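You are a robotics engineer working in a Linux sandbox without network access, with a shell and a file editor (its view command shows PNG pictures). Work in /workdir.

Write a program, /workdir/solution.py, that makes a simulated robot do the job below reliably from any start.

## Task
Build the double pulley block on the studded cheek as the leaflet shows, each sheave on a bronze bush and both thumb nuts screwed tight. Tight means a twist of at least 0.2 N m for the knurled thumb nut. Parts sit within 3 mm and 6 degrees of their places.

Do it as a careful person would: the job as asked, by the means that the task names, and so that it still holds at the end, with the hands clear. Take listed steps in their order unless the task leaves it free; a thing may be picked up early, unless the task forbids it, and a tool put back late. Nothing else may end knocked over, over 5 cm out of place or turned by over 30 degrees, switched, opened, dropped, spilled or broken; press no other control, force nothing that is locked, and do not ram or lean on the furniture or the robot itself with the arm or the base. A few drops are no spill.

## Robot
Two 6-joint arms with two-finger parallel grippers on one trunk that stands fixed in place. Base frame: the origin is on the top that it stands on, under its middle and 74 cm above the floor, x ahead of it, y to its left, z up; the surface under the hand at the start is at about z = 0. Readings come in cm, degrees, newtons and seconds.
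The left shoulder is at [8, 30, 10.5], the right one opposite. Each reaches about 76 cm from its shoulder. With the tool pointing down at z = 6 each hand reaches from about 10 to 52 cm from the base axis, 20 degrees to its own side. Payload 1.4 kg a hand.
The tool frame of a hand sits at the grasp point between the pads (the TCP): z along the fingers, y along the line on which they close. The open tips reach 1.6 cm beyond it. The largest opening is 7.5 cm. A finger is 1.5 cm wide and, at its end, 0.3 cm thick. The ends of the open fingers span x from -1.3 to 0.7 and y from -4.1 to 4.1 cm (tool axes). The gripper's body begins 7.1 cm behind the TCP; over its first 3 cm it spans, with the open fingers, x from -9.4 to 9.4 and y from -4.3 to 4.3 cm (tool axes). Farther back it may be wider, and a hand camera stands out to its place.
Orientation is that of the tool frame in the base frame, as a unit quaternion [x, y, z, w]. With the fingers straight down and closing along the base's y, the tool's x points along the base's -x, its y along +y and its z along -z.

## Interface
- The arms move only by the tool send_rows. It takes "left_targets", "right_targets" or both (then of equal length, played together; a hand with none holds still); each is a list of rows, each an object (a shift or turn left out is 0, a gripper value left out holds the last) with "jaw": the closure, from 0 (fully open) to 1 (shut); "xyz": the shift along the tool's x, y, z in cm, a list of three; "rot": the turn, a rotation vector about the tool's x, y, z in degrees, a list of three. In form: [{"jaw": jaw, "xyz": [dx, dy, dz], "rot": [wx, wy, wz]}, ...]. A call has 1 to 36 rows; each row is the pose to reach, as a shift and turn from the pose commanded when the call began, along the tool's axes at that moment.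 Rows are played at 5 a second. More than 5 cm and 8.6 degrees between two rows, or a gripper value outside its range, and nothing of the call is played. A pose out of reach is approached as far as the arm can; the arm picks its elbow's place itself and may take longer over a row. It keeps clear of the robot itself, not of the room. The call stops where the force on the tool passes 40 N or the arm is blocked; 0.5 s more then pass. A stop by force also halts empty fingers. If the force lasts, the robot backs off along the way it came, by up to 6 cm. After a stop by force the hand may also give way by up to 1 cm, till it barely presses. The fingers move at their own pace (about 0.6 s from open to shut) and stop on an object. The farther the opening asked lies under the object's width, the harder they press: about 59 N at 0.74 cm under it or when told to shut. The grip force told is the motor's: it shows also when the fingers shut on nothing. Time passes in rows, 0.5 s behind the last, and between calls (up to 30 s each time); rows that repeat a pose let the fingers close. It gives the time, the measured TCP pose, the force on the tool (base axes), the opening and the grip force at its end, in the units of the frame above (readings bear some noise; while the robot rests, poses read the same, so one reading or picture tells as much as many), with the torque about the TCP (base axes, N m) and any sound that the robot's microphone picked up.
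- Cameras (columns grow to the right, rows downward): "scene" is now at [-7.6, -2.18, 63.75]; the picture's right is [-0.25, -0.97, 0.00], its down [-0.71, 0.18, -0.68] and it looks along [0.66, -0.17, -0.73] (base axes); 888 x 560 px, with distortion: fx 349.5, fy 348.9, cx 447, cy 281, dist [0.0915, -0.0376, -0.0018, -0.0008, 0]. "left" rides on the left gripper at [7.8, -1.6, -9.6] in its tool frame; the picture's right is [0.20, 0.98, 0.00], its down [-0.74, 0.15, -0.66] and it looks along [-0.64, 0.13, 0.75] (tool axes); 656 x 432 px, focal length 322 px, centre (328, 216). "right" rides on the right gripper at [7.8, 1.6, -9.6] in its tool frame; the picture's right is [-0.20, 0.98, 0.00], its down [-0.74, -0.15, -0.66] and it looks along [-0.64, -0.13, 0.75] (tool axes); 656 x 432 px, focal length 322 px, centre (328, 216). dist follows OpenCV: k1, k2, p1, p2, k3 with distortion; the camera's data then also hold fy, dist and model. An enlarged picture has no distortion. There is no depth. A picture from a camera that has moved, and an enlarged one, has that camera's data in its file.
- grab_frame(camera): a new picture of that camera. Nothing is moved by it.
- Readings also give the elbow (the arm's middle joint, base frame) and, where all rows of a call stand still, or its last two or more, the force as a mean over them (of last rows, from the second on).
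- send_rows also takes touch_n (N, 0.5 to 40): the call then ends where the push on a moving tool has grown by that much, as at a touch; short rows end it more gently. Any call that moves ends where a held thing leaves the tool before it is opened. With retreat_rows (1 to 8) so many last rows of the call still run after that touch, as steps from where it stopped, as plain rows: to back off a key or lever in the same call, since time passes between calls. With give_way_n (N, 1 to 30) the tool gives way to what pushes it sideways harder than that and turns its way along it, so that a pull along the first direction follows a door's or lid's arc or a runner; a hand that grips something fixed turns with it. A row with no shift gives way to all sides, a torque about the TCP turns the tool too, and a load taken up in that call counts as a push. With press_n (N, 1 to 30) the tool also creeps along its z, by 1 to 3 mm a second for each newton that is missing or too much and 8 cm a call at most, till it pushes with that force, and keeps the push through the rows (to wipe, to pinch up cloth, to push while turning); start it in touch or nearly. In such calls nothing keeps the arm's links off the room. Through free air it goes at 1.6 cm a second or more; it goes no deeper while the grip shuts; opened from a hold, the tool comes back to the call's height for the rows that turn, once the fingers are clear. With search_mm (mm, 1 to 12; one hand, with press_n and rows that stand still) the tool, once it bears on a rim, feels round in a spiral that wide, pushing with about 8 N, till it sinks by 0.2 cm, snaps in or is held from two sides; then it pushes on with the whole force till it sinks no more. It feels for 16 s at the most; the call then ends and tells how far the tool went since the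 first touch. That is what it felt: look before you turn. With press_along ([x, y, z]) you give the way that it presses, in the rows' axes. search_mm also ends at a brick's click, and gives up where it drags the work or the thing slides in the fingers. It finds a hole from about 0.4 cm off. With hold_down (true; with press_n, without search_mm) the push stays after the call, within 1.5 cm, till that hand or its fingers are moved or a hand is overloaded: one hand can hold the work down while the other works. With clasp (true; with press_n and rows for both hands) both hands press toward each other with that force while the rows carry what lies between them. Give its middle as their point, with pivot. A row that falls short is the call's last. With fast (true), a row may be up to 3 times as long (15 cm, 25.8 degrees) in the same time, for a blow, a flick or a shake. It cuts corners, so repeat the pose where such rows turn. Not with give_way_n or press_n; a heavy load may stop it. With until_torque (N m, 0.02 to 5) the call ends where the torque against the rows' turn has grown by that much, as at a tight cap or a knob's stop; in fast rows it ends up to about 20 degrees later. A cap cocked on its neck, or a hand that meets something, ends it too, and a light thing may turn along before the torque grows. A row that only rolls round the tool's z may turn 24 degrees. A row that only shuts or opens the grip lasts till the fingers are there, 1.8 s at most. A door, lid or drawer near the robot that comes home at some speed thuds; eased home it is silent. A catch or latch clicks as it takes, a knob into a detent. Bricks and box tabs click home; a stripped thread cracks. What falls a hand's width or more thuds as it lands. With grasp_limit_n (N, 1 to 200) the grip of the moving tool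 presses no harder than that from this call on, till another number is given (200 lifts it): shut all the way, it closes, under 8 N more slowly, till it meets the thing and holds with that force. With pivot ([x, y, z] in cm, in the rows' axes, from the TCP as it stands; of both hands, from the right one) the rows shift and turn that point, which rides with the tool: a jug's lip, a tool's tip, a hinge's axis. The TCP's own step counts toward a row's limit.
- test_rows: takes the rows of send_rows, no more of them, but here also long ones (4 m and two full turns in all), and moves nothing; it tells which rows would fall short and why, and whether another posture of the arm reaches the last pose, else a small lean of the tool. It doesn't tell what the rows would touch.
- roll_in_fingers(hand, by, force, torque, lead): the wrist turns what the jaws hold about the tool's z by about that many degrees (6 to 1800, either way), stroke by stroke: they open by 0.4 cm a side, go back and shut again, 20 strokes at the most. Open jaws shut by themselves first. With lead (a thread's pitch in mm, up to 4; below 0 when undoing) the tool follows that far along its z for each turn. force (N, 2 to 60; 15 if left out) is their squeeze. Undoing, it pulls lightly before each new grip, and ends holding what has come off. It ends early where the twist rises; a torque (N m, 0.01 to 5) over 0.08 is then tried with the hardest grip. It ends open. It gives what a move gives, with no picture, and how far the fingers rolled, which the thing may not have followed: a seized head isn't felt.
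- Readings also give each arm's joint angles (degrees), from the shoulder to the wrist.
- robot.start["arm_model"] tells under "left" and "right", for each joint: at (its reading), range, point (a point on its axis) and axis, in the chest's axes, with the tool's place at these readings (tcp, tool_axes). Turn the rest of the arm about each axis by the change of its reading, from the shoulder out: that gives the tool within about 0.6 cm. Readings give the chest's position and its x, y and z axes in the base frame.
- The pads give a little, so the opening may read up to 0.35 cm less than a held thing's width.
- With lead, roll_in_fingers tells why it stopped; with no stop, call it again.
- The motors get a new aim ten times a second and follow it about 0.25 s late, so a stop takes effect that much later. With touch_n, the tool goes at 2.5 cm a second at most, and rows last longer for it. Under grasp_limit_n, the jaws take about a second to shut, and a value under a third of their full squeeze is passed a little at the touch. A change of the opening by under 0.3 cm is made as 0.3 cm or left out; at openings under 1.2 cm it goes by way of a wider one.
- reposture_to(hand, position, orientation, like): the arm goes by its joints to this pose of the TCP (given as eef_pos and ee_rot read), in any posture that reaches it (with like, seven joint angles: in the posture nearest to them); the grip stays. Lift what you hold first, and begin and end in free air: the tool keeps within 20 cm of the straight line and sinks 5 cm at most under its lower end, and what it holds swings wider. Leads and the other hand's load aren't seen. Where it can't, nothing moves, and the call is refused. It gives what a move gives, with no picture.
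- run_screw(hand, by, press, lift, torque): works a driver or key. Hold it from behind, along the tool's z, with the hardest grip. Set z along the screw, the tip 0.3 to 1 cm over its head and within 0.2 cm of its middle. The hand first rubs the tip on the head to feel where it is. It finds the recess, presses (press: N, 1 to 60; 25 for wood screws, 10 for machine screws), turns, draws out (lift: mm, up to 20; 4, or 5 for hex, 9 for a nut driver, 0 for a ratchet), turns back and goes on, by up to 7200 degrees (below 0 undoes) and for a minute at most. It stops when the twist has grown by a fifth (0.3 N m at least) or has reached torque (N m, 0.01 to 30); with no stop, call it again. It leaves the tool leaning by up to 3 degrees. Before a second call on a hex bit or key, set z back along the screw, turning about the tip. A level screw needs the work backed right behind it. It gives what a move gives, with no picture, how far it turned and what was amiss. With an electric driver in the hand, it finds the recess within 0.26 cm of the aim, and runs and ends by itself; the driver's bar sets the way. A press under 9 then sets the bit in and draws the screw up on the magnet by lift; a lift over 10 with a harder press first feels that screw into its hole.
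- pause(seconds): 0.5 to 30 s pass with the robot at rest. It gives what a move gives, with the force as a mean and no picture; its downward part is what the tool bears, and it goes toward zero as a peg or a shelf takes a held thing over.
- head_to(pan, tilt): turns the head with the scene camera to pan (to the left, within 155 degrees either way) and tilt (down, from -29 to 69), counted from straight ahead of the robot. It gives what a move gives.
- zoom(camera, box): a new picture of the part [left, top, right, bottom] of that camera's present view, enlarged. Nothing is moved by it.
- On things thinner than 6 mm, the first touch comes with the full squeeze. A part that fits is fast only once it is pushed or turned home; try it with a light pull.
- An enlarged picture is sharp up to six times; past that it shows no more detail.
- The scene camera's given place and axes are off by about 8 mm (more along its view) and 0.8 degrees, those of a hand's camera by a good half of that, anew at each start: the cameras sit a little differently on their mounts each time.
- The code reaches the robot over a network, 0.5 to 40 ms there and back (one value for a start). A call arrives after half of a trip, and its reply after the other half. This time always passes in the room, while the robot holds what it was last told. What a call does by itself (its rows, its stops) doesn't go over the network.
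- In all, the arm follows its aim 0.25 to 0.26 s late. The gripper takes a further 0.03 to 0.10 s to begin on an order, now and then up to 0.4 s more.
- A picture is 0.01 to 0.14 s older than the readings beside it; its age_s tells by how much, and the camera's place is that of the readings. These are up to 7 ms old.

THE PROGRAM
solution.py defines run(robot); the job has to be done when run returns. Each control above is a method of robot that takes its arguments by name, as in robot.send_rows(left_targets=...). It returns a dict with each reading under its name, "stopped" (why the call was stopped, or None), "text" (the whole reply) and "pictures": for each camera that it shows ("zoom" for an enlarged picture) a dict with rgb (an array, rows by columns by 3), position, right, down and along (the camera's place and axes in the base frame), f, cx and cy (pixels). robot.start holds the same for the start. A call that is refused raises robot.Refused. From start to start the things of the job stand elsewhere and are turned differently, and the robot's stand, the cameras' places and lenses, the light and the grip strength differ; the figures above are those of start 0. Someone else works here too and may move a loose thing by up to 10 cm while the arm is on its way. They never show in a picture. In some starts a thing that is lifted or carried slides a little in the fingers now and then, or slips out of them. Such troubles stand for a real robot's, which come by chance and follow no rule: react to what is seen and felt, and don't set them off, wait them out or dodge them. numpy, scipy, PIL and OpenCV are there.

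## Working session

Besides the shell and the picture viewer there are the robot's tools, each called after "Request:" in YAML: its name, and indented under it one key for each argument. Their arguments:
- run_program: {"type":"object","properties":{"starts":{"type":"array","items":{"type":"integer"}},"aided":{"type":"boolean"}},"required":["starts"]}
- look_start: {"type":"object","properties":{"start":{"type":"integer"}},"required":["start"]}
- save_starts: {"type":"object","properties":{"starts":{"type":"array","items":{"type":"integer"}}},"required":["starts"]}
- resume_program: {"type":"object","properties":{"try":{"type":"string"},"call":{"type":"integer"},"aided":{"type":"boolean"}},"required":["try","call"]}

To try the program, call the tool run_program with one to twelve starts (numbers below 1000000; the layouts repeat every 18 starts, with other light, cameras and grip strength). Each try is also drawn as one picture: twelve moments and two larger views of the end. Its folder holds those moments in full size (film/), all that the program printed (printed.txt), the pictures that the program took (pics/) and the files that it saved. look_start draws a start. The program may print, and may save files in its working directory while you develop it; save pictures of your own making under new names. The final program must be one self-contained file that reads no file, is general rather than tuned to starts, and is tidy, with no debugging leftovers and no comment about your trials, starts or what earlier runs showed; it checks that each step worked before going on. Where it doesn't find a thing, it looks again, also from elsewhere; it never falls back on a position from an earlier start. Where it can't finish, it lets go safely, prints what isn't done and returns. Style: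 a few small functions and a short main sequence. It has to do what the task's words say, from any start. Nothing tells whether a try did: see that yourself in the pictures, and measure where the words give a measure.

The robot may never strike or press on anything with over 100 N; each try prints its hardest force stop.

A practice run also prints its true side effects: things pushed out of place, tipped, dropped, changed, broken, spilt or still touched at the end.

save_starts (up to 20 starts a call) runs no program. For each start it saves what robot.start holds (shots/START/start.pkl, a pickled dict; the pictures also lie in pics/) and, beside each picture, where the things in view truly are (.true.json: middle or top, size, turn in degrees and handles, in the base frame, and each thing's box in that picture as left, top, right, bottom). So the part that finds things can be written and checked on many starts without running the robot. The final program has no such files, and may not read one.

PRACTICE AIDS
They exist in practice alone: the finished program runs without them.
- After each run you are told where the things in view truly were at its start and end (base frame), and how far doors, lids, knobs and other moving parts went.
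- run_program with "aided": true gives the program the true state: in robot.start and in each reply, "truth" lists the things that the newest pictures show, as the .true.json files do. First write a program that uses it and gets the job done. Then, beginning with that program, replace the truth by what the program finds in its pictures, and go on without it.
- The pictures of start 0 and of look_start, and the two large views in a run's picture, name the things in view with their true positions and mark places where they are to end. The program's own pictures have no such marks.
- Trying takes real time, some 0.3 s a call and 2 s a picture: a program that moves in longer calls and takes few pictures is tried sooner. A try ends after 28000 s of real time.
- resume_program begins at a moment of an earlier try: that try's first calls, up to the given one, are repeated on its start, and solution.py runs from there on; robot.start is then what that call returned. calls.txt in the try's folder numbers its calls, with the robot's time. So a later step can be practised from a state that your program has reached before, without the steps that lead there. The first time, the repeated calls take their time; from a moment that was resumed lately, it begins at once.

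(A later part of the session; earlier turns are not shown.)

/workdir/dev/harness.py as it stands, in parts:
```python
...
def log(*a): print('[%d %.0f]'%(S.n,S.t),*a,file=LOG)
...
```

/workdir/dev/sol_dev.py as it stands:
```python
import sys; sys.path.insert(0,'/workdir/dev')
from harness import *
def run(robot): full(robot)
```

View /workdir/runs/022_start12/film.png

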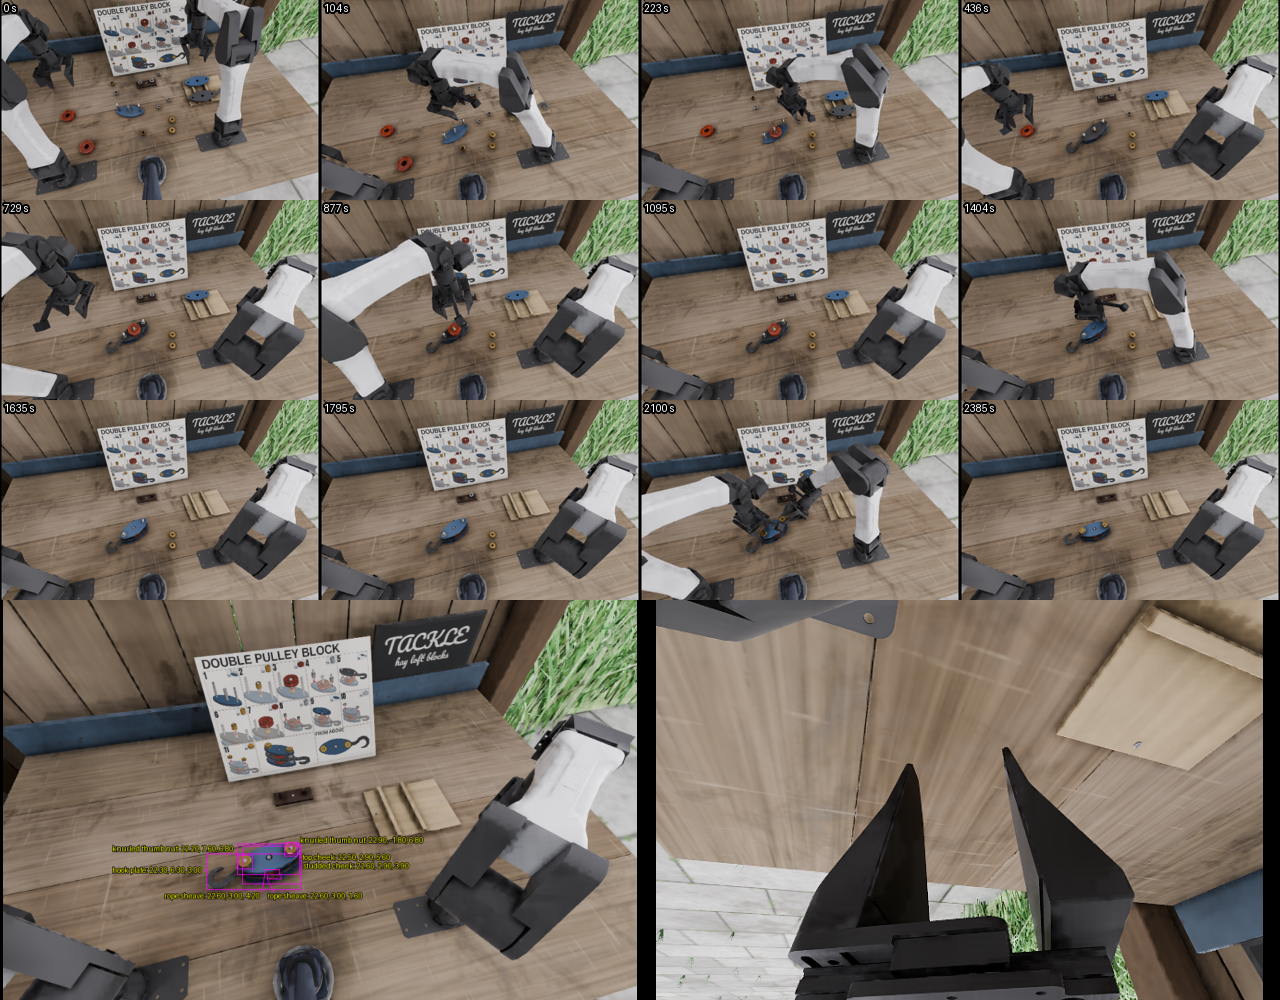

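```bash
cd /workdir
cat > dev/lg.sh <<'E'
#!/bin/bash
# lg.sh run from to [all]
awk -v a=$2 -v b=$3 '{n=substr($1,2)+0; if(n>=a&&n<=b)print}' /workdir/runs/$1*/log.txt | { if [ -z "$4" ]; then grep -v " mv "; else cat; fi; } | sed 's/  */ /g; s/\[ /[/g' | cut -c1-${W:-170}
E
chmod +x dev/lg.sh; dev/lg.sh 022 386 452 | head -40; dev/lg.sh 022 408 424 all
```

```text
[386 558] seat spacer q0.69 dz -0.00
[386 558] CHECKPOINT 12 real 536 cpu 130 [-0.1 0.5 0.4 1.6 -0.2 -3.2] [0. 0.2 0.2 2.8 -3.5 -4.7]
[386 558] STEP 12 putting on a top cheek
[386 558] grasp top cheek right [35.2 -30.74 1.8 ] tilt0 lean0
[388 565] see r top cheek q0.86 [-0.79 -0.4 -0.09 -0.14 0.02 -1.92] z1.71 tilt0.1 true[1.29 0.84]
[388 565] grasp top cheek right [34.41 -31.14 1.71] tilt0 lean0
[390 567] see r top cheek q0.87 [-0.03 -0.04 0.04 -0.08 -0.14 -0.04] z1.76 tilt0.3 true[1.32 0.88]
[392 568] see r top cheek q0.86 [0.03 -0.01 0.01 0.06 -0.27 -0.08] z1.77 tilt0.4 true[1.29 0.89]
[398 574] hold top cheek q0.71 [0.17 -0.01 0.09 -0.36 -0.37 0.13] op 5.82
[400 582] see r cheek q0.58 [-0.23 0.08 0.11 -0.01 -0.34 0.23] z0.10 tilt0.3 true[0.86 0.2 ]
[402 584] hold top cheek q0.77 [0.01 0.01 -0. 0.31 -0.01 0.05] op 5.82
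[403 584] see r cheek q0.61 [-0.05 0.05 0. 0.08 0.19 -0.16] z0.11 tilt0.5 true[0.91 0.16]
[413 598] hold top cheek q0.80 [0.02 0. -0.01 -0.01 1.27 -0.08] op 5.82
[414 598] see r cheek q0.61 [0.21 -0.11 0.03 -0. -0.25 -0.24] z0.14 tilt0.4 true[0.7 0.26]
[427 615] hold top cheek q0.78 [0. -0. 0.01 -0.5 0.53 0.05] op 5.82
[428 615] see r cheek q0.62 [-0.05 0.02 -0.06 0.03 -0.03 0.08] z0.07 tilt0.4 true[0.75 0.24]
[442 631] hold top cheek q0.78 [0.01 0. -0. 0.07 0.33 -0.02] op 5.82
[443 631] see r cheek q0.63 [0.01 0.12 -0.03 0.3 -0.11 0.19] z0.05 tilt0.7 true[0.74 0.12]
[451 644] SETBACK the top cheek does not go on < attempt add_part put_on thread_on
[452 645] SETBACK there is no free way for the arm < attempt clear_hands park drive route
[408 594] mv r 11 [22.01 2.99 9.17] miss [-0.06 -0.04 0.77 1.1 -0.44 -0.34] F [-1.4, -3.0, -2.6] Mz 0.02 op 5.82 thread_on
[409 595] mv r 1 [21.98 2.98 10.36] miss [-0.1 -0.04 0.36 0.7 -0.21 -0.17] F [-2.6, -8.3, -6.0] Mz 0.01 op 5.82 settle
[410 596] mv r 1 [22.08 2.92 10. ] miss [0. -0.09 0. -0.02 -0.06 -0.3 ] F [-4.4, -9.0, -6.5] Mz -0.04 op 5.82 settle
[411 597] mv r 1 [25.45 4.98 10.02] miss [-0.22 0.19 -0.05 -0.03 0.16 0.37] F [-5.8, -10.4, -7.5] Mz -0.01 op 5.82 settle
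[412 598] mv r 1 [25.67 4.89 10.05] miss [0. 0.1 -0.02 0. 0.01 0.11] F [-0.4, 0.2, -2.3] Mz -0.01 op 5.82 settle
[413 598] hold top cheek q0.80 [0.02 0. -0.01 -0.01 1.27 -0.08] op 5.82
[414 598] see r cheek q0.61 [0.21 -0.11 0.03 -0. -0.25 -0.24] z0.14 tilt0.4 true[0.7 0.26]
[415 602] mv r 1 [22.5 2.76 9.56] miss [0.24 -0.14 -0.27 -0.87 0.04 -0.25] F [2.6, 5.5, -1.0] Mz 0.05 op 5.82 thread_on
[416 603] mv r 1 [22.32 2.83 9.62] miss [0.06 -0.06 -0. 0.04 -0.23 -0.03] F [0.8, 2.8, -2.6] Mz -0.01 op 5.82 settle
[417 603] mv r 1 [22.19 2.81 9.59] miss [-0.07 -0.08 -0.03 0.07 0.29 0.06] F [-0.3, -0.4, -4.0] Mz 0.0 op 5.82 settle
[418 604] mv r 1 [22.23 2.94 9.7 ] miss [-0.03 0.05 0.08 0.32 0.01 0.05] F [0.0, -1.5, -4.4] Mz 0.02 op 5.82 settle
[419 605] mv r 1 [22.23 2.97 9.66] miss [-0.03 0.08 0.04 0.32 0.01 0.05] F [-2.9, -5.8, -5.0] Mz 0.02 op 5.82 settle
[420 606] mv r 1 [22.29 2.77 9.66] miss [0.04 -0.13 0.04 -0.14 0.15 -0.34] F [-4.1, -9.6, -6.6] Mz -0.05 op 5.82 settle
[421 607] mv r 1 [22.28 2.99 9.16] miss [0.02 0.09 0.74 0.35 -0.41 -0.04] F [1.2, 3.3, 3.6] Mz -0.04 op 5.82 thread_on
[422 610] mv r 10 [22.26 2.98 9.14] miss [0.01 0.08 0.72 0.49 -0.63 0.05] F [-0.6, -1.5, 0.3] Mz -0.03 op 5.82 thread_on
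[423 612] mv r 11 [22.26 2.95 9.15] miss [0.01 0.04 0.73 0.69 -0.74 0.2 ] F [-1.7, -3.3, -1.6] Mz -0.03 op 5.82 thread_on
[424 613] mv r 1 [22.25 2.95 10.18] miss [-0.01 0.05 0.16 0.24 -0.61 0.22] F [-1.8, -5.3, -5.4] Mz 0.0 op 5.82 settle
```

```bash
cd /workdir; dev/lg.sh 022 398 408 all | tail -12; ls runs/022_start12/d04[0-5]*.jpg; cat dev/tl.py; python3 dev/tl.py 3 520 342 runs/022_start12/d040[23].jpg runs/022_start12/d041[34].jpg runs/022_start12/d044[23].jpg
```

```text
[398 574] hold top cheek q0.71 [0.17 -0.01 0.09 -0.36 -0.37 0.13] op 5.82
[399 582] mv r 34 [26.24 4.73 10.15] miss [0.27 0.09 0.09 0.01 -0.67 -0.87] F [-1.4, -3.0, -4.5] Mz -0.04 op 5.82 drive
[400 582] see r cheek q0.58 [-0.23 0.08 0.11 -0.01 -0.34 0.23] z0.10 tilt0.3 true[0.86 0.2 ]
[401 584] mv r 1 [25.75 4.74 9.92] miss [0.07 0.01 -0.28 -0.69 0.06 0.34] F [-3.9, -10.7, -6.7] Mz -0.05 op 5.82 settle
[402 584] hold top cheek q0.77 [0.01 0.01 -0. 0.31 -0.01 0.05] op 5.82
[403 584] see r cheek q0.61 [-0.05 0.05 0. 0.08 0.19 -0.16] z0.11 tilt0.5 true[0.91 0.16]
[404 587] mv r 1 [22.19 3.1 9.79] miss [0.11 0.08 -0.01 -0.23 0.08 0.69] F [2.3, 3.5, -1.4] Mz 0.02 op 5.82 thread_on
[405 588] mv r 1 [22.06 3.01 9.55] miss [-0.03 -0.01 -0.04 0.24 -0.08 -0.16] F [1.7, 3.9, -1.4] Mz 0.04 op 5.82 settle
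[406 589] mv r 1 [22.06 3. 9.16] miss [-0.01 -0.02 0.77 0.54 -0.25 -0.17] F [-0.6, -0.7, 0.7] Mz -0.01 op 5.82 thread_on
[407 592] mv r 10 [22.02 2.98 9.17] miss [-0.05 -0.05 0.77 1. -0.38 -0.24] F [-0.2, 0.0, -2.4] Mz 0.0 op 5.82 thread_on
[408 594] mv r 11 [22.01 2.99 9.17] miss [-0.06 -0.04 0.77 1.1 -0.44 -0.34] F [-1.4, -3.0, -2.6] Mz 0.02 op 5.82 thread_on
runs/022_start12/d0400.jpg
runs/022_start12/d0402.jpg
runs/022_start12/d0403.jpg
runs/022_start12/d0413.jpg
runs/022_start12/d0414.jpg
runs/022_start12/d0427.jpg
runs/022_start12/d0428.jpg
runs/022_start12/d0442.jpg
runs/022_start12/d0443.jpg
import sys; sys.path.insert(0,'/workdir/dev')
from dbg import *
ims=[]
for f in sys.argv[4:]:
    im=cv2.imread(f); k=im.shape[1]/int(sys.argv[2]); t=f.split('/')[-1][:-4]
    cv2.putText(im,t,(3,im.shape[0]-6),0,.4*k,(0,0,0),max(1,int(3*k))); cv2.putText(im,t,(3,im.shape[0]-6),0,.4*k,(0,255,255),max(1,int(k))); ims.append(im)
tile(ims,int(sys.argv[1]),int(sys.argv[2]),int(sys.argv[3]))
```

View /tmp/m.png

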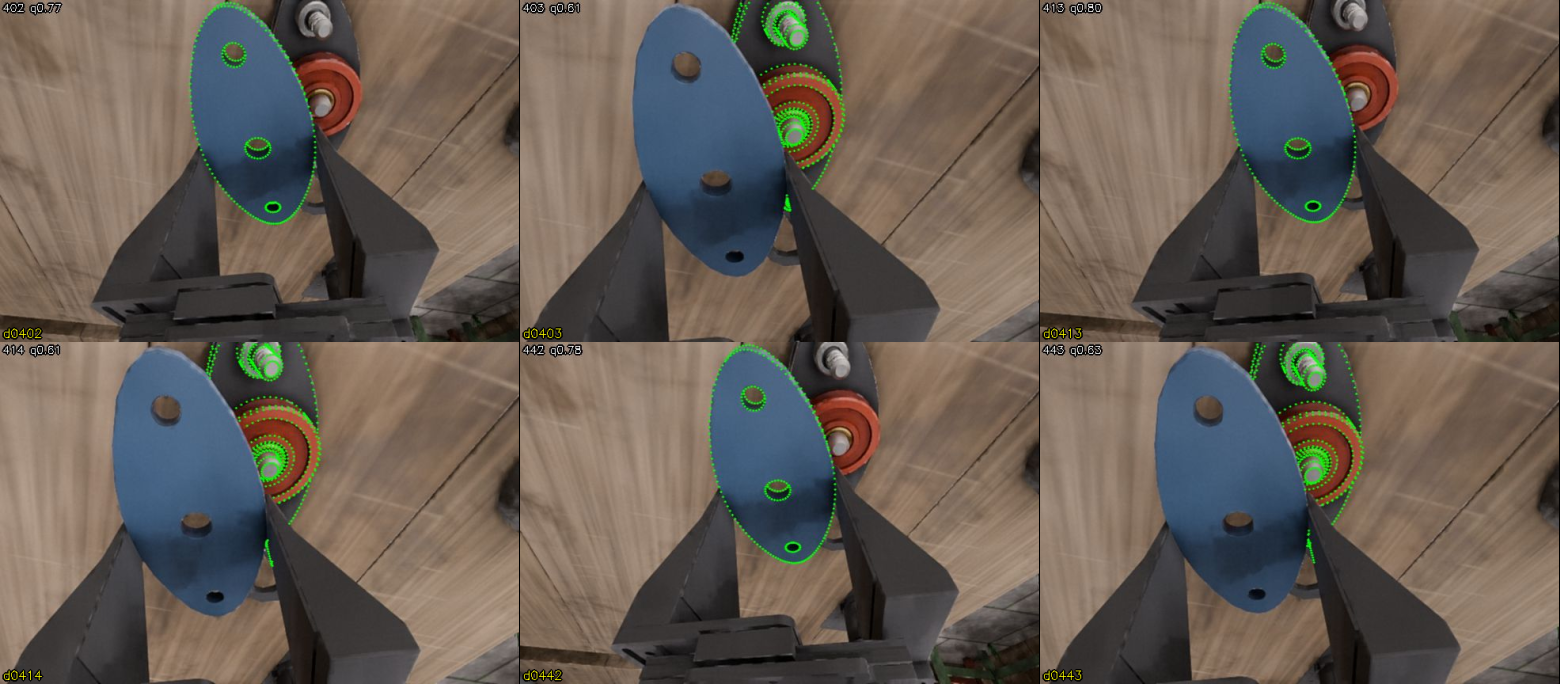

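```bash
cd /workdir; dev/lg.sh 022 452 1000 | grep -E "SETBACK|SORT|STEP|STOPPED|grasp|seat" | cut -c1-150; grep SORT runs/022_start12/log.txt | sed -n '1p;3p;30p' 
```

```text
[452 645] SETBACK there is no free way for the arm < attempt clear_hands park drive route
[480 673] SORT le(49,-11,0.0)0 ra(25,-31,0.0)0 st(40,-6,0.0)0 ch(22,1,0.0)107 to(34,-31,1.8)141 wa(18,-14,0.0)135 wa(13,-13,0.0)131 nu(40,-9,2.2)0
[480 673] SORT le(49,-11,0.0)0 ra(25,-31,0.0)0 st(40,-6,0.0)0 ch(22,1,0.0)107 to(34,-31,1.8)141 wa(18,-14,0.0)135 wa(13,-13,0.0)131 nu(40,-9,2.2)0
[503 710] SORT le(49,-11,0.0)0 ra(25,-31,0.0)0 st(40,-6,0.0)0 ch(22,1,0.0)107 to(34,-31,1.8)141 wa(18,-14,0.0)135 wa(13,-13,0.0)131 nu(40,-9,2.2)0
[503 710] SORT le(49,-11,0.0)0 ra(25,-31,0.0)0 st(40,-6,0.0)0 ch(22,1,0.0)107 to(34,-31,1.8)141 wa(18,-14,0.0)135 wa(13,-13,0.0)131 nu(40,-9,2.2)0
[527 729] SORT le(49,-11,0.0)0 ra(25,-31,0.0)0 st(40,-6,0.0)0 ch(22,1,0.0)107 to(34,-31,1.8)141 wa(18,-14,0.0)135 wa(13,-13,0.0)131 nu(40,-9,0.8)97
[527 729] SORT le(49,-11,0.0)0 ra(25,-31,0.0)0 st(40,-6,0.0)0 ch(22,1,0.0)107 to(34,-31,1.8)141 wa(18,-14,0.0)135 wa(13,-13,0.0)131 nu(40,-9,0.8)97
[551 745] SORT le(49,-11,0.0)0 ra(25,-31,0.0)0 st(40,-6,0.0)0 ch(22,1,0.0)107 to(34,-31,1.8)141 wa(18,-14,0.0)135 wa(13,-13,0.0)131 nu(40,-9,0.8)97
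[551 745] SORT le(49,-11,0.0)0 ra(25,-31,0.0)0 st(40,-6,0.0)0 ch(22,1,0.0)107 to(34,-31,1.8)141 wa(18,-14,0.0)135 wa(13,-13,0.0)131 nu(40,-9,0.8)97
[575 759] SORT le(49,-11,0.0)0 ra(25,-31,0.0)0 st(40,-6,0.0)0 ch(22,1,0.0)107 to(34,-31,1.8)141 wa(18,-14,0.0)135 wa(13,-13,0.0)131 nu(40,-9,0.8)97
[575 759] SORT le(49,-11,0.0)0 ra(25,-31,0.0)0 st(40,-6,0.0)0 ch(22,1,0.0)107 to(34,-31,1.8)141 wa(18,-14,0.0)135 wa(13,-13,0.0)131 nu(40,-9,0.8)97
[599 773] SORT le(49,-11,0.0)0 ra(25,-31,0.0)0 st(40,-6,0.0)0 ch(22,1,0.0)107 to(34,-31,1.8)141 wa(18,-14,0.0)135 wa(13,-13,0.0)131 nu(40,-9,0.8)97
[599 773] SORT le(49,-11,0.0)0 ra(25,-31,0.0)0 st(40,-6,0.0)0 ch(22,1,0.0)107 to(34,-31,1.8)141 wa(18,-14,0.0)135 wa(13,-13,0.0)131 nu(40,-9,0.8)97
[623 786] SORT le(49,-11,0.0)0 ra(25,-31,0.0)0 st(40,-6,0.0)0 ch(22,1,0.0)107 to(34,-31,1.8)141 wa(18,-14,0.0)135 wa(13,-13,0.0)131 nu(40,-9,0.8)97
[623 786] SORT le(49,-11,0.0)0 ra(25,-31,0.0)0 st(40,-6,0.0)0 ch(22,1,0.0)107 to(34,-31,1.8)141 wa(18,-14,0.0)135 wa(13,-13,0.0)131 nu(40,-9,0.8)97
[631 802] SORT le(49,-11,0.0)0 ra(25,-31,0.0)0 st(40,-6,0.0)0 ch(22,1,0.0)107 to(34,-31,1.8)141 wa(18,-14,0.0)135 wa(13,-13,0.0)131 nu(40,-9,0.8)97
[631 802] SORT le(49,-11,0.0)0 ra(25,-31,0.0)0 st(40,-6,0.0)0 ch(22,1,0.0)107 to(34,-31,1.8)141 wa(18,-14,0.0)135 wa(13,-13,0.0)131 nu(40,-9,0.8)97
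[639 819] SORT le(49,-11,0.0)0 ra(25,-31,0.0)0 st(40,-6,0.0)0 ch(22,1,0.0)107 to(34,-31,1.8)141 wa(18,-14,0.0)135 wa(13,-13,0.0)131 nu(40,-9,0.8)97
[639 819] SORT le(49,-11,0.0)0 ra(25,-31,0.0)0 st(40,-6,0.0)0 ch(22,1,0.0)107 to(34,-31,1.8)141 wa(18,-14,0.0)135 wa(13,-13,0.0)131 nu(40,-9,0.8)97
[646 834] SORT le(49,-11,0.0)0 ra(25,-31,0.0)0 st(40,-6,0.0)0 ch(22,1,0.0)107 to(34,-31,1.8)141 wa(18,-14,0.0)135 wa(13,-13,0.0)131 nu(40,-9,0.8)97
[646 834] SORT le(49,-11,0.0)0 ra(25,-31,0.0)0 st(40,-6,0.0)0 ch(22,1,0.0)107 to(34,-31,1.8)141 wa(18,-14,0.0)135 wa(13,-13,0.0)131 nu(40,-9,0.8)97
[653 846] SORT le(49,-11,0.0)0 ra(25,-31,0.0)0 st(40,-6,0.0)0 ch(22,1,0.0)107 to(34,-31,1.8)141 wa(18,-14,0.0)135 wa(13,-13,0.0)131 nu(40,-9,0.8)97
[653 846] SORT le(49,-11,0.0)0 ra(25,-31,0.0)0 st(40,-6,0.0)0 ch(22,1,0.0)107 to(34,-31,1.8)141 wa(18,-14,0.0)135 wa(13,-13,0.0)131 nu(40,-9,0.8)97
[658 857] SORT le(49,-11,0.0)0 ra(25,-31,0.0)0 st(40,-6,0.0)0 ch(22,1,0.0)107 to(34,-31,1.8)141 wa(18,-14,0.0)135 wa(13,-13,0.0)131 nu(40,-9,0.8)97
[658 857] SORT le(49,-11,0.0)0 ra(25,-31,0.0)0 st(40,-6,0.0)0 ch(22,1,0.0)107 to(34,-31,1.8)141 wa(18,-14,0.0)135 wa(13,-13,0.0)131 nu(40,-9,0.8)97
[663 866] SORT le(49,-11,0.0)0 ra(25,-31,0.0)0 st(40,-6,0.0)0 ch(22,1,0.0)107 to(34,-31,1.8)141 wa(18,-14,0.0)135 wa(13,-13,0.0)131 nu(40,-9,0.8)97
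[663 866] SORT le(49,-11,0.0)0 ra(25,-31,0.0)0 st(40,-6,0.0)0 ch(22,1,0.0)107 to(34,-31,1.8)141 wa(18,-14,0.0)135 wa(13,-13,0.0)131 nu(40,-9,0.8)97
[667 879] seat top cheek q0.27 dz -6.20
[667 879] grasp top cheek right [34.5 -31.41 1.8 ] tilt0 lean0
[680 901] SETBACK there is no way to put the top cheek on < attempt add_part put_on
[681 903] SETBACK there is no free way for the arm < attempt clear_hands park drive route
[710 922] SORT le(49,-11,0.0)0 ra(26,-30,0.0)0 st(40,-6,0.0)0 ch(22,1,0.0)109 to(35,-31,1.8)140 wa(18,-14,0.0)135 wa(13,-13,0.0)135 nu(40,-9,0.8)96
[710 922] SORT le(49,-11,0.0)0 ra(26,-30,0.0)0 st(40,-6,0.0)0 ch(22,1,0.0)109 to(35,-31,1.8)140 wa(18,-14,0.0)135 wa(13,-13,0.0)135 nu(40,-9,0.8)96
[733 959] SORT le(49,-11,0.0)0 ra(26,-30,0.0)0 st(40,-6,0.0)0 ch(22,1,0.0)109 to(35,-31,1.8)140 wa(18,-14,0.0)135 wa(13,-13,0.0)135 nu(40,-9,0.8)96
[733 959] SORT le(49,-11,0.0)0 ra(26,-30,0.0)0 st(40,-6,0.0)0 ch(22,1,0.0)109 to(35,-31,1.8)140 wa(18,-14,0.0)135 wa(13,-13,0.0)135 nu(40,-9,0.8)96
[757 979] SORT le(49,-11,0.0)0 ra(26,-30,0.0)0 st(40,-6,0.0)0 ch(22,1,0.0)109 to(35,-31,1.8)140 wa(18,-14,0.0)135 wa(13,-13,0.0)135 nu(40,-9,0.8)96
[757 979] SORT le(49,-11,0.0)0 ra(26,-30,0.0)0 st(40,-6,0.0)0 ch(22,1,0.0)109 to(35,-31,1.8)140 wa(18,-14,0.0)135 wa(13,-13,0.0)135 nu(40,-9,0.8)96
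[781 995] SORT le(49,-11,0.0)0 ra(26,-30,0.0)0 st(40,-6,0.0)0 ch(22,1,0.0)109 to(35,-31,1.8)140 wa(18,-14,0.0)135 wa(13,-13,0.0)135 nu(40,-9,0.8)98
[781 995] SORT le(49,-11,0.0)0 ra(26,-30,0.0)0 st(40,-6,0.0)0 ch(22,1,0.0)109 to(35,-31,1.8)140 wa(18,-14,0.0)135 wa(13,-13,0.0)135 nu(40,-9,0.8)98
[805 1010] SORT le(49,-11,0.0)0 ra(26,-30,0.0)0 st(40,-6,0.0)0 ch(22,1,0.0)109 to(35,-31,1.8)140 wa(18,-14,0.0)135 wa(13,-13,0.0)135 nu(40,-9,0.8)98
[805 1010] SORT le(49,-11,0.0)0 ra(26,-30,0.0)0 st(40,-6,0.0)0 ch(22,1,0.0)109 to(35,-31,1.8)140 wa(18,-14,0.0)135 wa(13,-13,0.0)135 nu(40,-9,0.8)98
[829 1024] SORT le(49,-11,0.0)0 ra(26,-30,0.0)0 st(40,-6,0.0)0 ch(22,1,0.0)109 to(35,-31,1.8)140 wa(18,-14,0.0)135 wa(13,-13,0.0)135 nu(40,-9,0.8)98
[829 1024] SORT le(49,-11,0.0)0 ra(26,-30,0.0)0 st(40,-6,0.0)0 ch(22,1,0.0)109 to(35,-31,1.8)140 wa(18,-14,0.0)135 wa(13,-13,0.0)135 nu(40,-9,0.8)98
[853 1037] SORT le(49,-11,0.0)0 ra(26,-30,0.0)0 st(40,-6,0.0)0 ch(22,1,0.0)109 to(35,-31,1.8)140 wa(18,-14,0.0)135 wa(13,-13,0.0)135 nu(40,-9,0.8)98
[853 1037] SORT le(49,-11,0.0)0 ra(26,-30,0.0)0 st(40,-6,0.0)0 ch(22,1,0.0)109 to(35,-31,1.8)140 wa(18,-14,0.0)135 wa(13,-13,0.0)135 nu(40,-9,0.8)98
[861 1053] SORT le(49,-11,0.0)0 ra(26,-30,0.0)0 st(40,-6,0.0)0 ch(22,1,0.0)109 to(35,-31,1.8)140 wa(18,-14,0.0)135 wa(13,-13,0.0)135 nu(40,-9,0.8)98
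[861 1053] SORT le(49,-11,0.0)0 ra(26,-30,0.0)0 st(40,-6,0.0)0 ch(22,1,0.0)109 to(35,-31,1.8)140 wa(18,-14,0.0)135 wa(13,-13,0.0)135 nu(40,-9,0.8)98
[869 1070] SORT le(49,-11,0.0)0 ra(26,-30,0.0)0 st(40,-6,0.0)0 ch(22,1,0.0)109 to(35,-31,1.8)140 wa(18,-14,0.0)135 wa(13,-13,0.0)135 nu(40,-9,0.8)98
[869 1070] SORT le(49,-11,0.0)0 ra(26,-30,0.0)0 st(40,-6,0.0)0 ch(22,1,0.0)109 to(35,-31,1.8)140 wa(18,-14,0.0)135 wa(13,-13,0.0)135 nu(40,-9,0.8)98
[876 1087] SORT le(49,-11,0.0)0 ra(26,-30,0.0)0 st(40,-6,0.0)0 ch(22,1,0.0)109 to(35,-31,1.8)140 wa(18,-14,0.0)135 wa(13,-13,0.0)135 nu(40,-9,0.8)98
[876 1087] SORT le(49,-11,0.0)0 ra(26,-30,0.0)0 st(40,-6,0.0)0 ch(22,1,0.0)109 to(35,-31,1.8)140 wa(18,-14,0.0)135 wa(13,-13,0.0)135 nu(40,-9,0.8)98
[883 1099] SORT le(49,-11,0.0)0 ra(26,-30,0.0)0 st(40,-6,0.0)0 ch(22,1,0.0)109 to(35,-31,1.8)140 wa(18,-14,0.0)135 wa(13,-13,0.0)135 nu(40,-9,0.8)98
[883 1099] SORT le(49,-11,0.0)0 ra(26,-30,0.0)0 st(40,-6,0.0)0 ch(22,1,0.0)109 to(35,-31,1.8)140 wa(18,-14,0.0)135 wa(13,-13,0.0)135 nu(40,-9,0.8)98
[888 1110] SORT le(49,-11,0.0)0 ra(26,-30,0.0)0 st(40,-6,0.0)0 ch(22,1,0.0)109 to(35,-31,1.8)140 wa(18,-14,0.0)135 wa(13,-13,0.0)135 nu(40,-9,0.8)98
[888 1110] SORT le(49,-11,0.0)0 ra(26,-30,0.0)0 st(40,-6,0.0)0 ch(22,1,0.0)109 to(35,-31,1.8)140 wa(18,-14,0.0)135 wa(13,-13,0.0)135 nu(40,-9,0.8)98
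[893 1120] SORT le(49,-11,0.0)0 ra(26,-30,0.0)0 st(40,-6,0.0)0 ch(22,1,0.0)109 to(35,-31,1.8)140 wa(18,-14,0.0)135 wa(13,-13,0.0)135 nu(40,-9,0.8)98
[893 1120] SORT le(49,-11,0.0)0 ra(26,-30,0.0)0 st(40,-6,0.0)0 ch(22,1,0.0)109 to(35,-31,1.8)140 wa(18,-14,0.0)135 wa(13,-13,0.0)135 nu(40,-9,0.8)98
[896 1132] seat top cheek q0.41 dz -6.20
[896 1132] grasp top cheek right [34.64 -31.45 1.8 ] tilt0 lean6
[946 1204] seat top cheek q0.82 dz -0.03
[946 1204] STEP 13 putting on a washer
[946 1204] grasp washer right [18.04 -14.08 0. ] tilt0 lean0
[948 1210] SETBACK the washer is not where it was < attempt add_part pick sight
[973 1220] SORT le(49,-11,0.0)0 ra(26,-30,0.0)0 st(40,-6,0.0)0 ch(22,1,0.0)115 wa(13,-13,0.0)134 wa(40,-9,2.2)130 nu(18,-14,0.0)127 nu(40,-3,0.8)96
[973 1220] SORT le(49,-11,0.0)0 ra(26,-30,0.0)0 st(40,-6,0.0)0 ch(22,1,0.0)115 wa(13,-13,0.0)134 wa(40,-9,2.2)130 nu(18,-14,0.0)127 nu(40,-3,0.8)96
[973 1220] grasp washer right [13.38 -12.8 0. ] tilt0 lean0
[976 1252] SETBACK the washer is not where it was < attempt add_part pick sight
[26 11]  SORT le(48,-10,0.0)0 ch(25,5,0.0)111 ho(25,-29,1.8)81 ra(25,-29,0.0)0 to(34,-30,1.8)144 st(39,-5,0.0)71 sh(29,31,0.0)141 sh(13,23,0.0)140 wa(17,-13,0.0)135 wa(39,-2,2.2)131 nu(12,-11,0.0)126 bu(42,12,0.0)125 sp(24,-8,0.0)123 bu(14,1,0.0)118 sp(43,-12,0.0)117 sp(36,10,0.0)114 sp(27,-14,0.0)113 nu(39,-8,0.8)96
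[480 673]  SORT le(49,-11,0.0)0 ra(25,-31,0.0)0 st(40,-6,0.0)0 ch(22,1,0.0)107 to(34,-31,1.8)141 wa(18,-14,0.0)135 wa(13,-13,0.0)131 nu(40,-9,2.2)0
[710 922]  SORT le(49,-11,0.0)0 ra(26,-30,0.0)0 st(40,-6,0.0)0 ch(22,1,0.0)109 to(35,-31,1.8)140 wa(18,-14,0.0)135 wa(13,-13,0.0)135 nu(40,-9,0.8)96
```

```bash
cd /workdir; dev/lg.sh 022 1000 1800 | grep -E "SETBACK|STEP|STOPPED|grasp|seat|plan|stroke|SOUND" | cut -c1-130
```

```text
[1002 1263] grasp washer right [39.81 -3.48 2.2 ] tilt0 lean0
[1005 1295] grasp washer right [40.53 -2.55 2.15] tilt0 lean0
[1033 1324] seat washer q0.86 dz 0.02
[1033 1324] STEP 14 putting on a washer
[1033 1324] grasp washer right [40.55 -8.38 2.2 ] tilt0 lean0
[1102 1404] SETBACK the washer does not go on < attempt add_part put_on thread_on
[1177 1498] SETBACK the washer does not go on < attempt add_part put_on thread_on
[1209 1545] seat washer q0.27 dz -7.00
[1209 1545] grasp washer right [40.73 -8.66 2.2 ] tilt0 lean0
[1266 1627] SETBACK the washer does not go on < attempt add_part put_on thread_on
[1339 1719] SETBACK the washer does not go on < attempt add_part put_on thread_on
[1371 1766] seat washer q0.27 dz -7.00
[1371 1766] grasp washer right [40.63 -8.55 2.2 ] tilt0 lean0
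[1375 1786] SETBACK the washer is not where it was < attempt add_part pick sight
[1403 1833] seat washer q0.00 dz -7.00
[1403 1833] grasp washer right [41.44 -8.4 1.59] tilt44 lean35
[1405 1840] grasp washer right [40.39 -8.64 2.42] tilt38 lean0
[1442 1887] seat washer q0.73 dz -0.01
[1442 1887] STEP 15 putting on a nut
[1442 1887] grasp nut right [17.54 -13.43 0. ] tilt0 lean0
[1444 1894] grasp nut right [17.47 -12.65 -0.19] tilt0 lean0
[1469 1920] seat nut q0.70 dz -0.04
[1469 1920] STEP 16 putting on a nut
[1469 1920] grasp nut right [12.99 -11.42 0. ] tilt0 lean0
[1511 1966] seat nut q0.69 dz -0.11
[1511 1966] STEP 17 tightening a nut
[1511 1966] plan left 100 -100 lean65 [26. 19. 127. -56. 65. -90.]
[1527 2006] stroke 180 (False,) z6.84
[1533 2019] stroke 180 (False,) z6.77
[1538 2031] stroke 181 (False,) z6.71
[1542 2042] stroke 180 (False,) z6.65
[1547 2054] stroke 180 (False,) z6.59
[1551 2065] stroke 181 (False,) z6.52
[1556 2077] stroke 181 (False,) z6.46
[1560 2088] stroke 180 (False,) z6.40
[1565 2100] stroke 180 (False,) z6.34
[1570 2112] stroke 181 (False,) z6.27
[1572 2120] STOPPED send_rows stopped in row 24 (left hand): the torque grew by the amount asked; the commanded pose is now the me
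[1574 2124] stroke 151 (True,) z6.21
[1577 2127] STOPPED send_rows stopped in row 3 (left hand): the torque grew by the amount asked; the commanded pose is now the mea
[1579 2129] stroke 12 (True,) z6.16
[1582 2130] seat nut q0.59 dz -0.09
[1587 2150] STEP 18 tightening a nut
[1587 2150] plan right -10 -100 lean65 [-39. -46. 166. -91. -30. -16.]
[1600 2196] stroke 83 (False,) z6.90
[1604 2202] stroke 83 (False,) z6.87
[1608 2209] stroke 83 (False,) z6.84
[1612 2216] stroke 83 (False,) z6.81
[1616 2222] stroke 83 (False,) z6.78
[1620 2229] stroke 83 (False,) z6.75
[1624 2236] stroke 83 (False,) z6.72
[1629 2243] stroke 83 (False,) z6.69
[1633 2250] stroke 83 (False,) z6.66
[1637 2256] stroke 82 (False,) z6.64
[1641 2263] stroke 82 (False,) z6.61
[1645 2269] stroke 83 (False,) z6.58
[1649 2276] stroke 83 (False,) z6.55
[1653 2282] stroke 83 (False,) z6.52
[1657 2289] stroke 83 (False,) z6.49
[1661 2296] stroke 83 (False,) z6.46
[1665 2302] stroke 83 (False,) z6.44
[1669 2309] stroke 83 (False,) z6.41
[1673 2316] stroke 83 (False,) z6.38
[1677 2323] stroke 82 (False,) z6.35
[1681 2329] stroke 83 (False,) z6.32
[1685 2336] stroke 83 (False,) z6.29
[1690 2344] stroke 84 (False,) z6.26
[1694 2350] stroke 82 (False,) z6.26
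[1696 2357] STOPPED send_rows stopped in row 12 (right hand): the torque grew by the amount asked; the commanded pose is now the m
[1698 2360] stroke 79 (True,) z6.26
[1700 2362] STOPPED send_rows stopped in row 3 (right hand): the torque grew by the amount asked; the commanded pose is now the me
[1702 2364] stroke 9 (True,) z6.26
[1705 2365] seat nut q0.53 dz -0.07
```

```bash
cd /workdir; dev/lg.sh 022 1033 1075 all | cut -c1-135; python3 dev/tl.py 3 520 342 $(ls runs/022_start12/d10[4-7]*.jpg | head -6)
```

```text
[1033 1324] seat washer q0.86 dz 0.02
[1033 1324] CHECKPOINT 14 real 1626 cpu 429 [-0.1 0.5 0.4 1.6 -0.2 -3.2] [0. 0.4 0. 3. -3.5 -4.8]
[1033 1324] STEP 14 putting on a washer
[1033 1324] grasp washer right [40.55 -8.38 2.2 ] tilt0 lean0
[1034 1331] mv r 15 [40.35 -8.42 5.49] miss [-0.1 -0.07 -0.21 -0.25 0.59 -0.05] F [3.0, 1.8, 1.5] Mz -0.04 op 3.56 drive
[1035 1331] see r washer q0.67 [0.25 -0.31 -0.07 -0.26 0.26 0.02] z2.13 tilt0.4 true[0.7 0.7]
[1036 1332] mv r 1 [40.54 -8.63 5.69] miss [-0.19 0.02 -0.01 -0.01 0.01 -0.17] F [1.8, 1.9, -0.1] Mz -0.03 op 3.56 settle
[1037 1333] mv r 1 [40.77 -8.54 5.9 ] miss [0.04 0.11 0.2 0.28 -0.37 -0.19] F [-1.5, -1.8, -0.7] Mz -0.03 op 3.56 settle
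[1038 1333] mv r 1 [40.85 -8.58 6.01] miss [0.13 0.07 0.31 0.14 -0.57 0.29] F [-3.5, -0.9, -0.4] Mz -0.02 op 3.56 settle
[1039 1334] mv r 1 [40.76 -8.56 5.76] miss [0.04 0.09 0.06 0.07 -0.21 0.29] F [-5.3, -2.9, -0.9] Mz 0.04 op 3.56 settle
[1040 1334] see r washer q0.84 [-0.11 0.09 -0.08 -0.07 0.13 0.02] z2.05 tilt0.5 true[0.81 0.6 ]
[1041 1336] mv r 1 [40.63 -8.62 3.59] miss [0.03 -0.05 0.06 -0.01 0.13 0.19] F [7.8, 3.2, 1.4] Mz 0.06 op 3.56 pick
[1042 1336] mv r 1 [40.66 -8.74 3.17] miss [0.05 -0.17 -0.06 -0.11 0.26 -0.03] F [2.9, 2.1, 1.5] Mz 0.02 op 3.56 settle
[1043 1337] mv r 1 [40.53 -8.61 3.03] miss [-0.07 -0.05 -0.2 -0.1 0.36 -0.16] F [6.3, 2.5, 1.4] Mz 0.03 op 3.56 settle
[1044 1338] mv r 1 [40.55 -8.57 3.11] miss [-0.06 -0.01 -0.12 -0.25 0.13 -0.15] F [5.9, 1.9, 0.8] Mz 0.03 op 3.56 settle
[1045 1339] mv r 1 [40.69 -8.55 3.1 ] miss [0.08 0.01 -0.12 -0.05 -0.12 -0.16] F [4.1, 2.0, 0.7] Mz 0.01 op 3.56 settle
[1046 1339] mv r 1 [40.52 -8.62 3.14] miss [-0.08 -0.06 -0.08 -0.23 0.26 0.09] F [-0.9, -1.1, -0.9] Mz 0.0 op 3.56 settle
[1047 1340] mv r 2 [40.63 -8.57 3.2 ] miss [0.11 0.05 0.06 0.33 -0.16 -0.15] F [-1.5, 0.0, -0.2] Mz -0.03 op 2.05 pick
[1048 1342] mv r 1 [40.41 -8.6 4.32] miss [-0.19 -0.03 -0.31 -0.09 0.47 -0.04] F [-1.2, -0.1, -0.9] Mz 0.0 op 2.05 pick
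[1049 1342] mv r 1 [40.65 -8.44 5.86] miss [0.03 0.11 0.16 0.18 -0.15 -0.06] F [-6.0, -3.5, -1.8] Mz 0.03 op 2.05 settle
[1050 1342] hold washer q0.68 [0.01 -0.02 0.01 0.9 -0.26 0. ] op 2.05
[1051 1347] mv r 18 [24.55 -1.51 9.71] miss [0.07 -0.15 0.04 -0.58 -0.27 -0.12] F [2.2, 3.1, 0.1] Mz 0.02 op 2.05 drive
[1052 1347] see r cheek q0.69 [-0.33 0.01 0.05 0.23 -0.31 0.16] z0.04 tilt0.4 true[0.92 0.07]
[1053 1349] mv r 1 [24.16 -1.43 9.72] miss [0.05 -0.05 -0.01 0.23 -0.3 0.06] F [6.1, 7.0, 2.9] Mz 0.03 op 2.05 settle
[1054 1349] hold washer q0.72 [-0.01 0. 0.01 -0.26 -0.05 0. ] op 2.05
[1055 1349] see r cheek q0.65 [-0. 0.04 -0.04 0.14 0.05 0.11] z-0.00 tilt0.5 true[0.93 0.03]
[1056 1352] mv r 1 [24.11 -1.41 9.27] miss [-0.02 -0.04 -0.01 0.19 -0.13 0.07] F [2.3, 1.2, 1.7] Mz 0.01 op 2.04 thread_on
[1057 1352] mv r 1 [24.11 -1.43 9.27] miss [-0.02 -0.06 0.19 0.03 -0.12 0.07] F [-0.3, -2.4, -0.7] Mz 0.02 op 2.04 settle
[1058 1353] mv r 1 [24.09 -1.3 9.17] miss [-0.04 0.07 0.09 0.22 0.19 0.06] F [-1.0, -2.3, -0.2] Mz 0.0 op 2.04 settle
[1059 1354] mv r 1 [24.14 -1.28 9.06] miss [0.01 0.09 -0.02 0.06 0.2 0.07] F [0.5, 0.8, 0.4] Mz 0.01 op 2.04 settle
[1060 1355] mv r 1 [24.1 -1.34 8.9 ] miss [-0.03 0.03 -0.18 -0.2 -0.03 0.25] F [-2.2, -3.8, -1.5] Mz 0.03 op 2.04 settle
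[1061 1355] mv r 1 [24.07 -1.43 8.92] miss [-0.06 -0.06 -0.16 -0.28 0.06 0.09] F [-0.1, -1.5, -1.0] Mz 0.03 op 2.04 settle
[1062 1356] mv r 1 [24.15 -1.28 8.71] miss [0.02 0.08 0.83 0.36 -0.16 -0.26] F [2.5, 4.2, 4.6] Mz 0.06 op 2.04 thread_on
[1063 1359] mv r 10 [24.21 -1.32 8.67] miss [0.08 0.04 0.79 0.74 -0.43 -0.37] F [-0.7, -1.9, 1.6] Mz 0.0 op 2.04 thread_on
[1064 1362] mv r 11 [24.19 -1.31 8.66] miss [0.06 0.05 0.78 0.83 -0.35 -0.37] F [-3.5, -6.3, 0.6] Mz 0.01 op 2.04 thread_on
[1065 1362] mv r 1 [24.19 -1.37 9.86] miss [0.07 0.01 0.38 0.67 -0.34 -0.36] F [-1.2, -4.0, -1.8] Mz 0.04 op 2.04 settle
[1066 1363] mv r 1 [24.13 -1.33 9.48] miss [0. 0.05 0. -0.04 -0.04 -0.09] F [0.3, -0.4, 0.4] Mz -0.02 op 2.04 settle
[1067 1363] hold washer q0.76 [0. 0. -0. 0.23 0.04 0. ] op 2.04
[1068 1363] see r cheek q0.67 [0.03 -0.07 0. -0.28 -0.1 0.01] z0.00 tilt0.3 true[0.89 0.1 ]
[1069 1366] mv r 1 [24.17 -1.48 9.24] miss [0.03 -0.09 -0.07 -0.07 0.29 0.12] F [-5.7, -5.8, -2.5] Mz -0.09 op 2.04 thread_on
[1070 1367] mv r 1 [24.2 -1.31 9.18] miss [0.05 0.08 0.07 0.06 -0.23 0.12] F [1.3, 0.7, 0.6] Mz -0.02 op 2.04 settle
[1071 1368] mv r 1 [24.09 -1.32 9.12] miss [-0.06 0.07 0.01 -0.01 -0.15 0.12] F [3.5, 5.1, 2.2] Mz 0.04 op 2.04 settle
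[1072 1368] mv r 1 [24.16 -1.46 9.03] miss [0.02 -0.06 -0.08 -0.24 0.12 -0.2 ] F [3.5, 6.3, 1.2] Mz -0.03 op 2.04 settle
[1073 1369] mv r 1 [24.07 -1.42 9.02] miss [-0.08 -0.03 -0.09 -0.15 0.19 -0.04] F [-1.4, -1.9, -1.6] Mz 0.05 op 2.04 settle
[1074 1370] mv r 1 [24.16 -1.41 9.1 ] miss [0.02 -0.02 -0. -0.08 0.11 -0.2 ] F [-2.4, -2.2, -1.2] Mz -0.02 op 2.04 settle
[1075 1371] mv r 1 [24.2 -1.27 8.66] miss [0.05 0.12 0.76 0.62 -0.35 0.09] F [-0.3, 0.4, 4.3] Mz -0.02 op 2.04 thread_on
```

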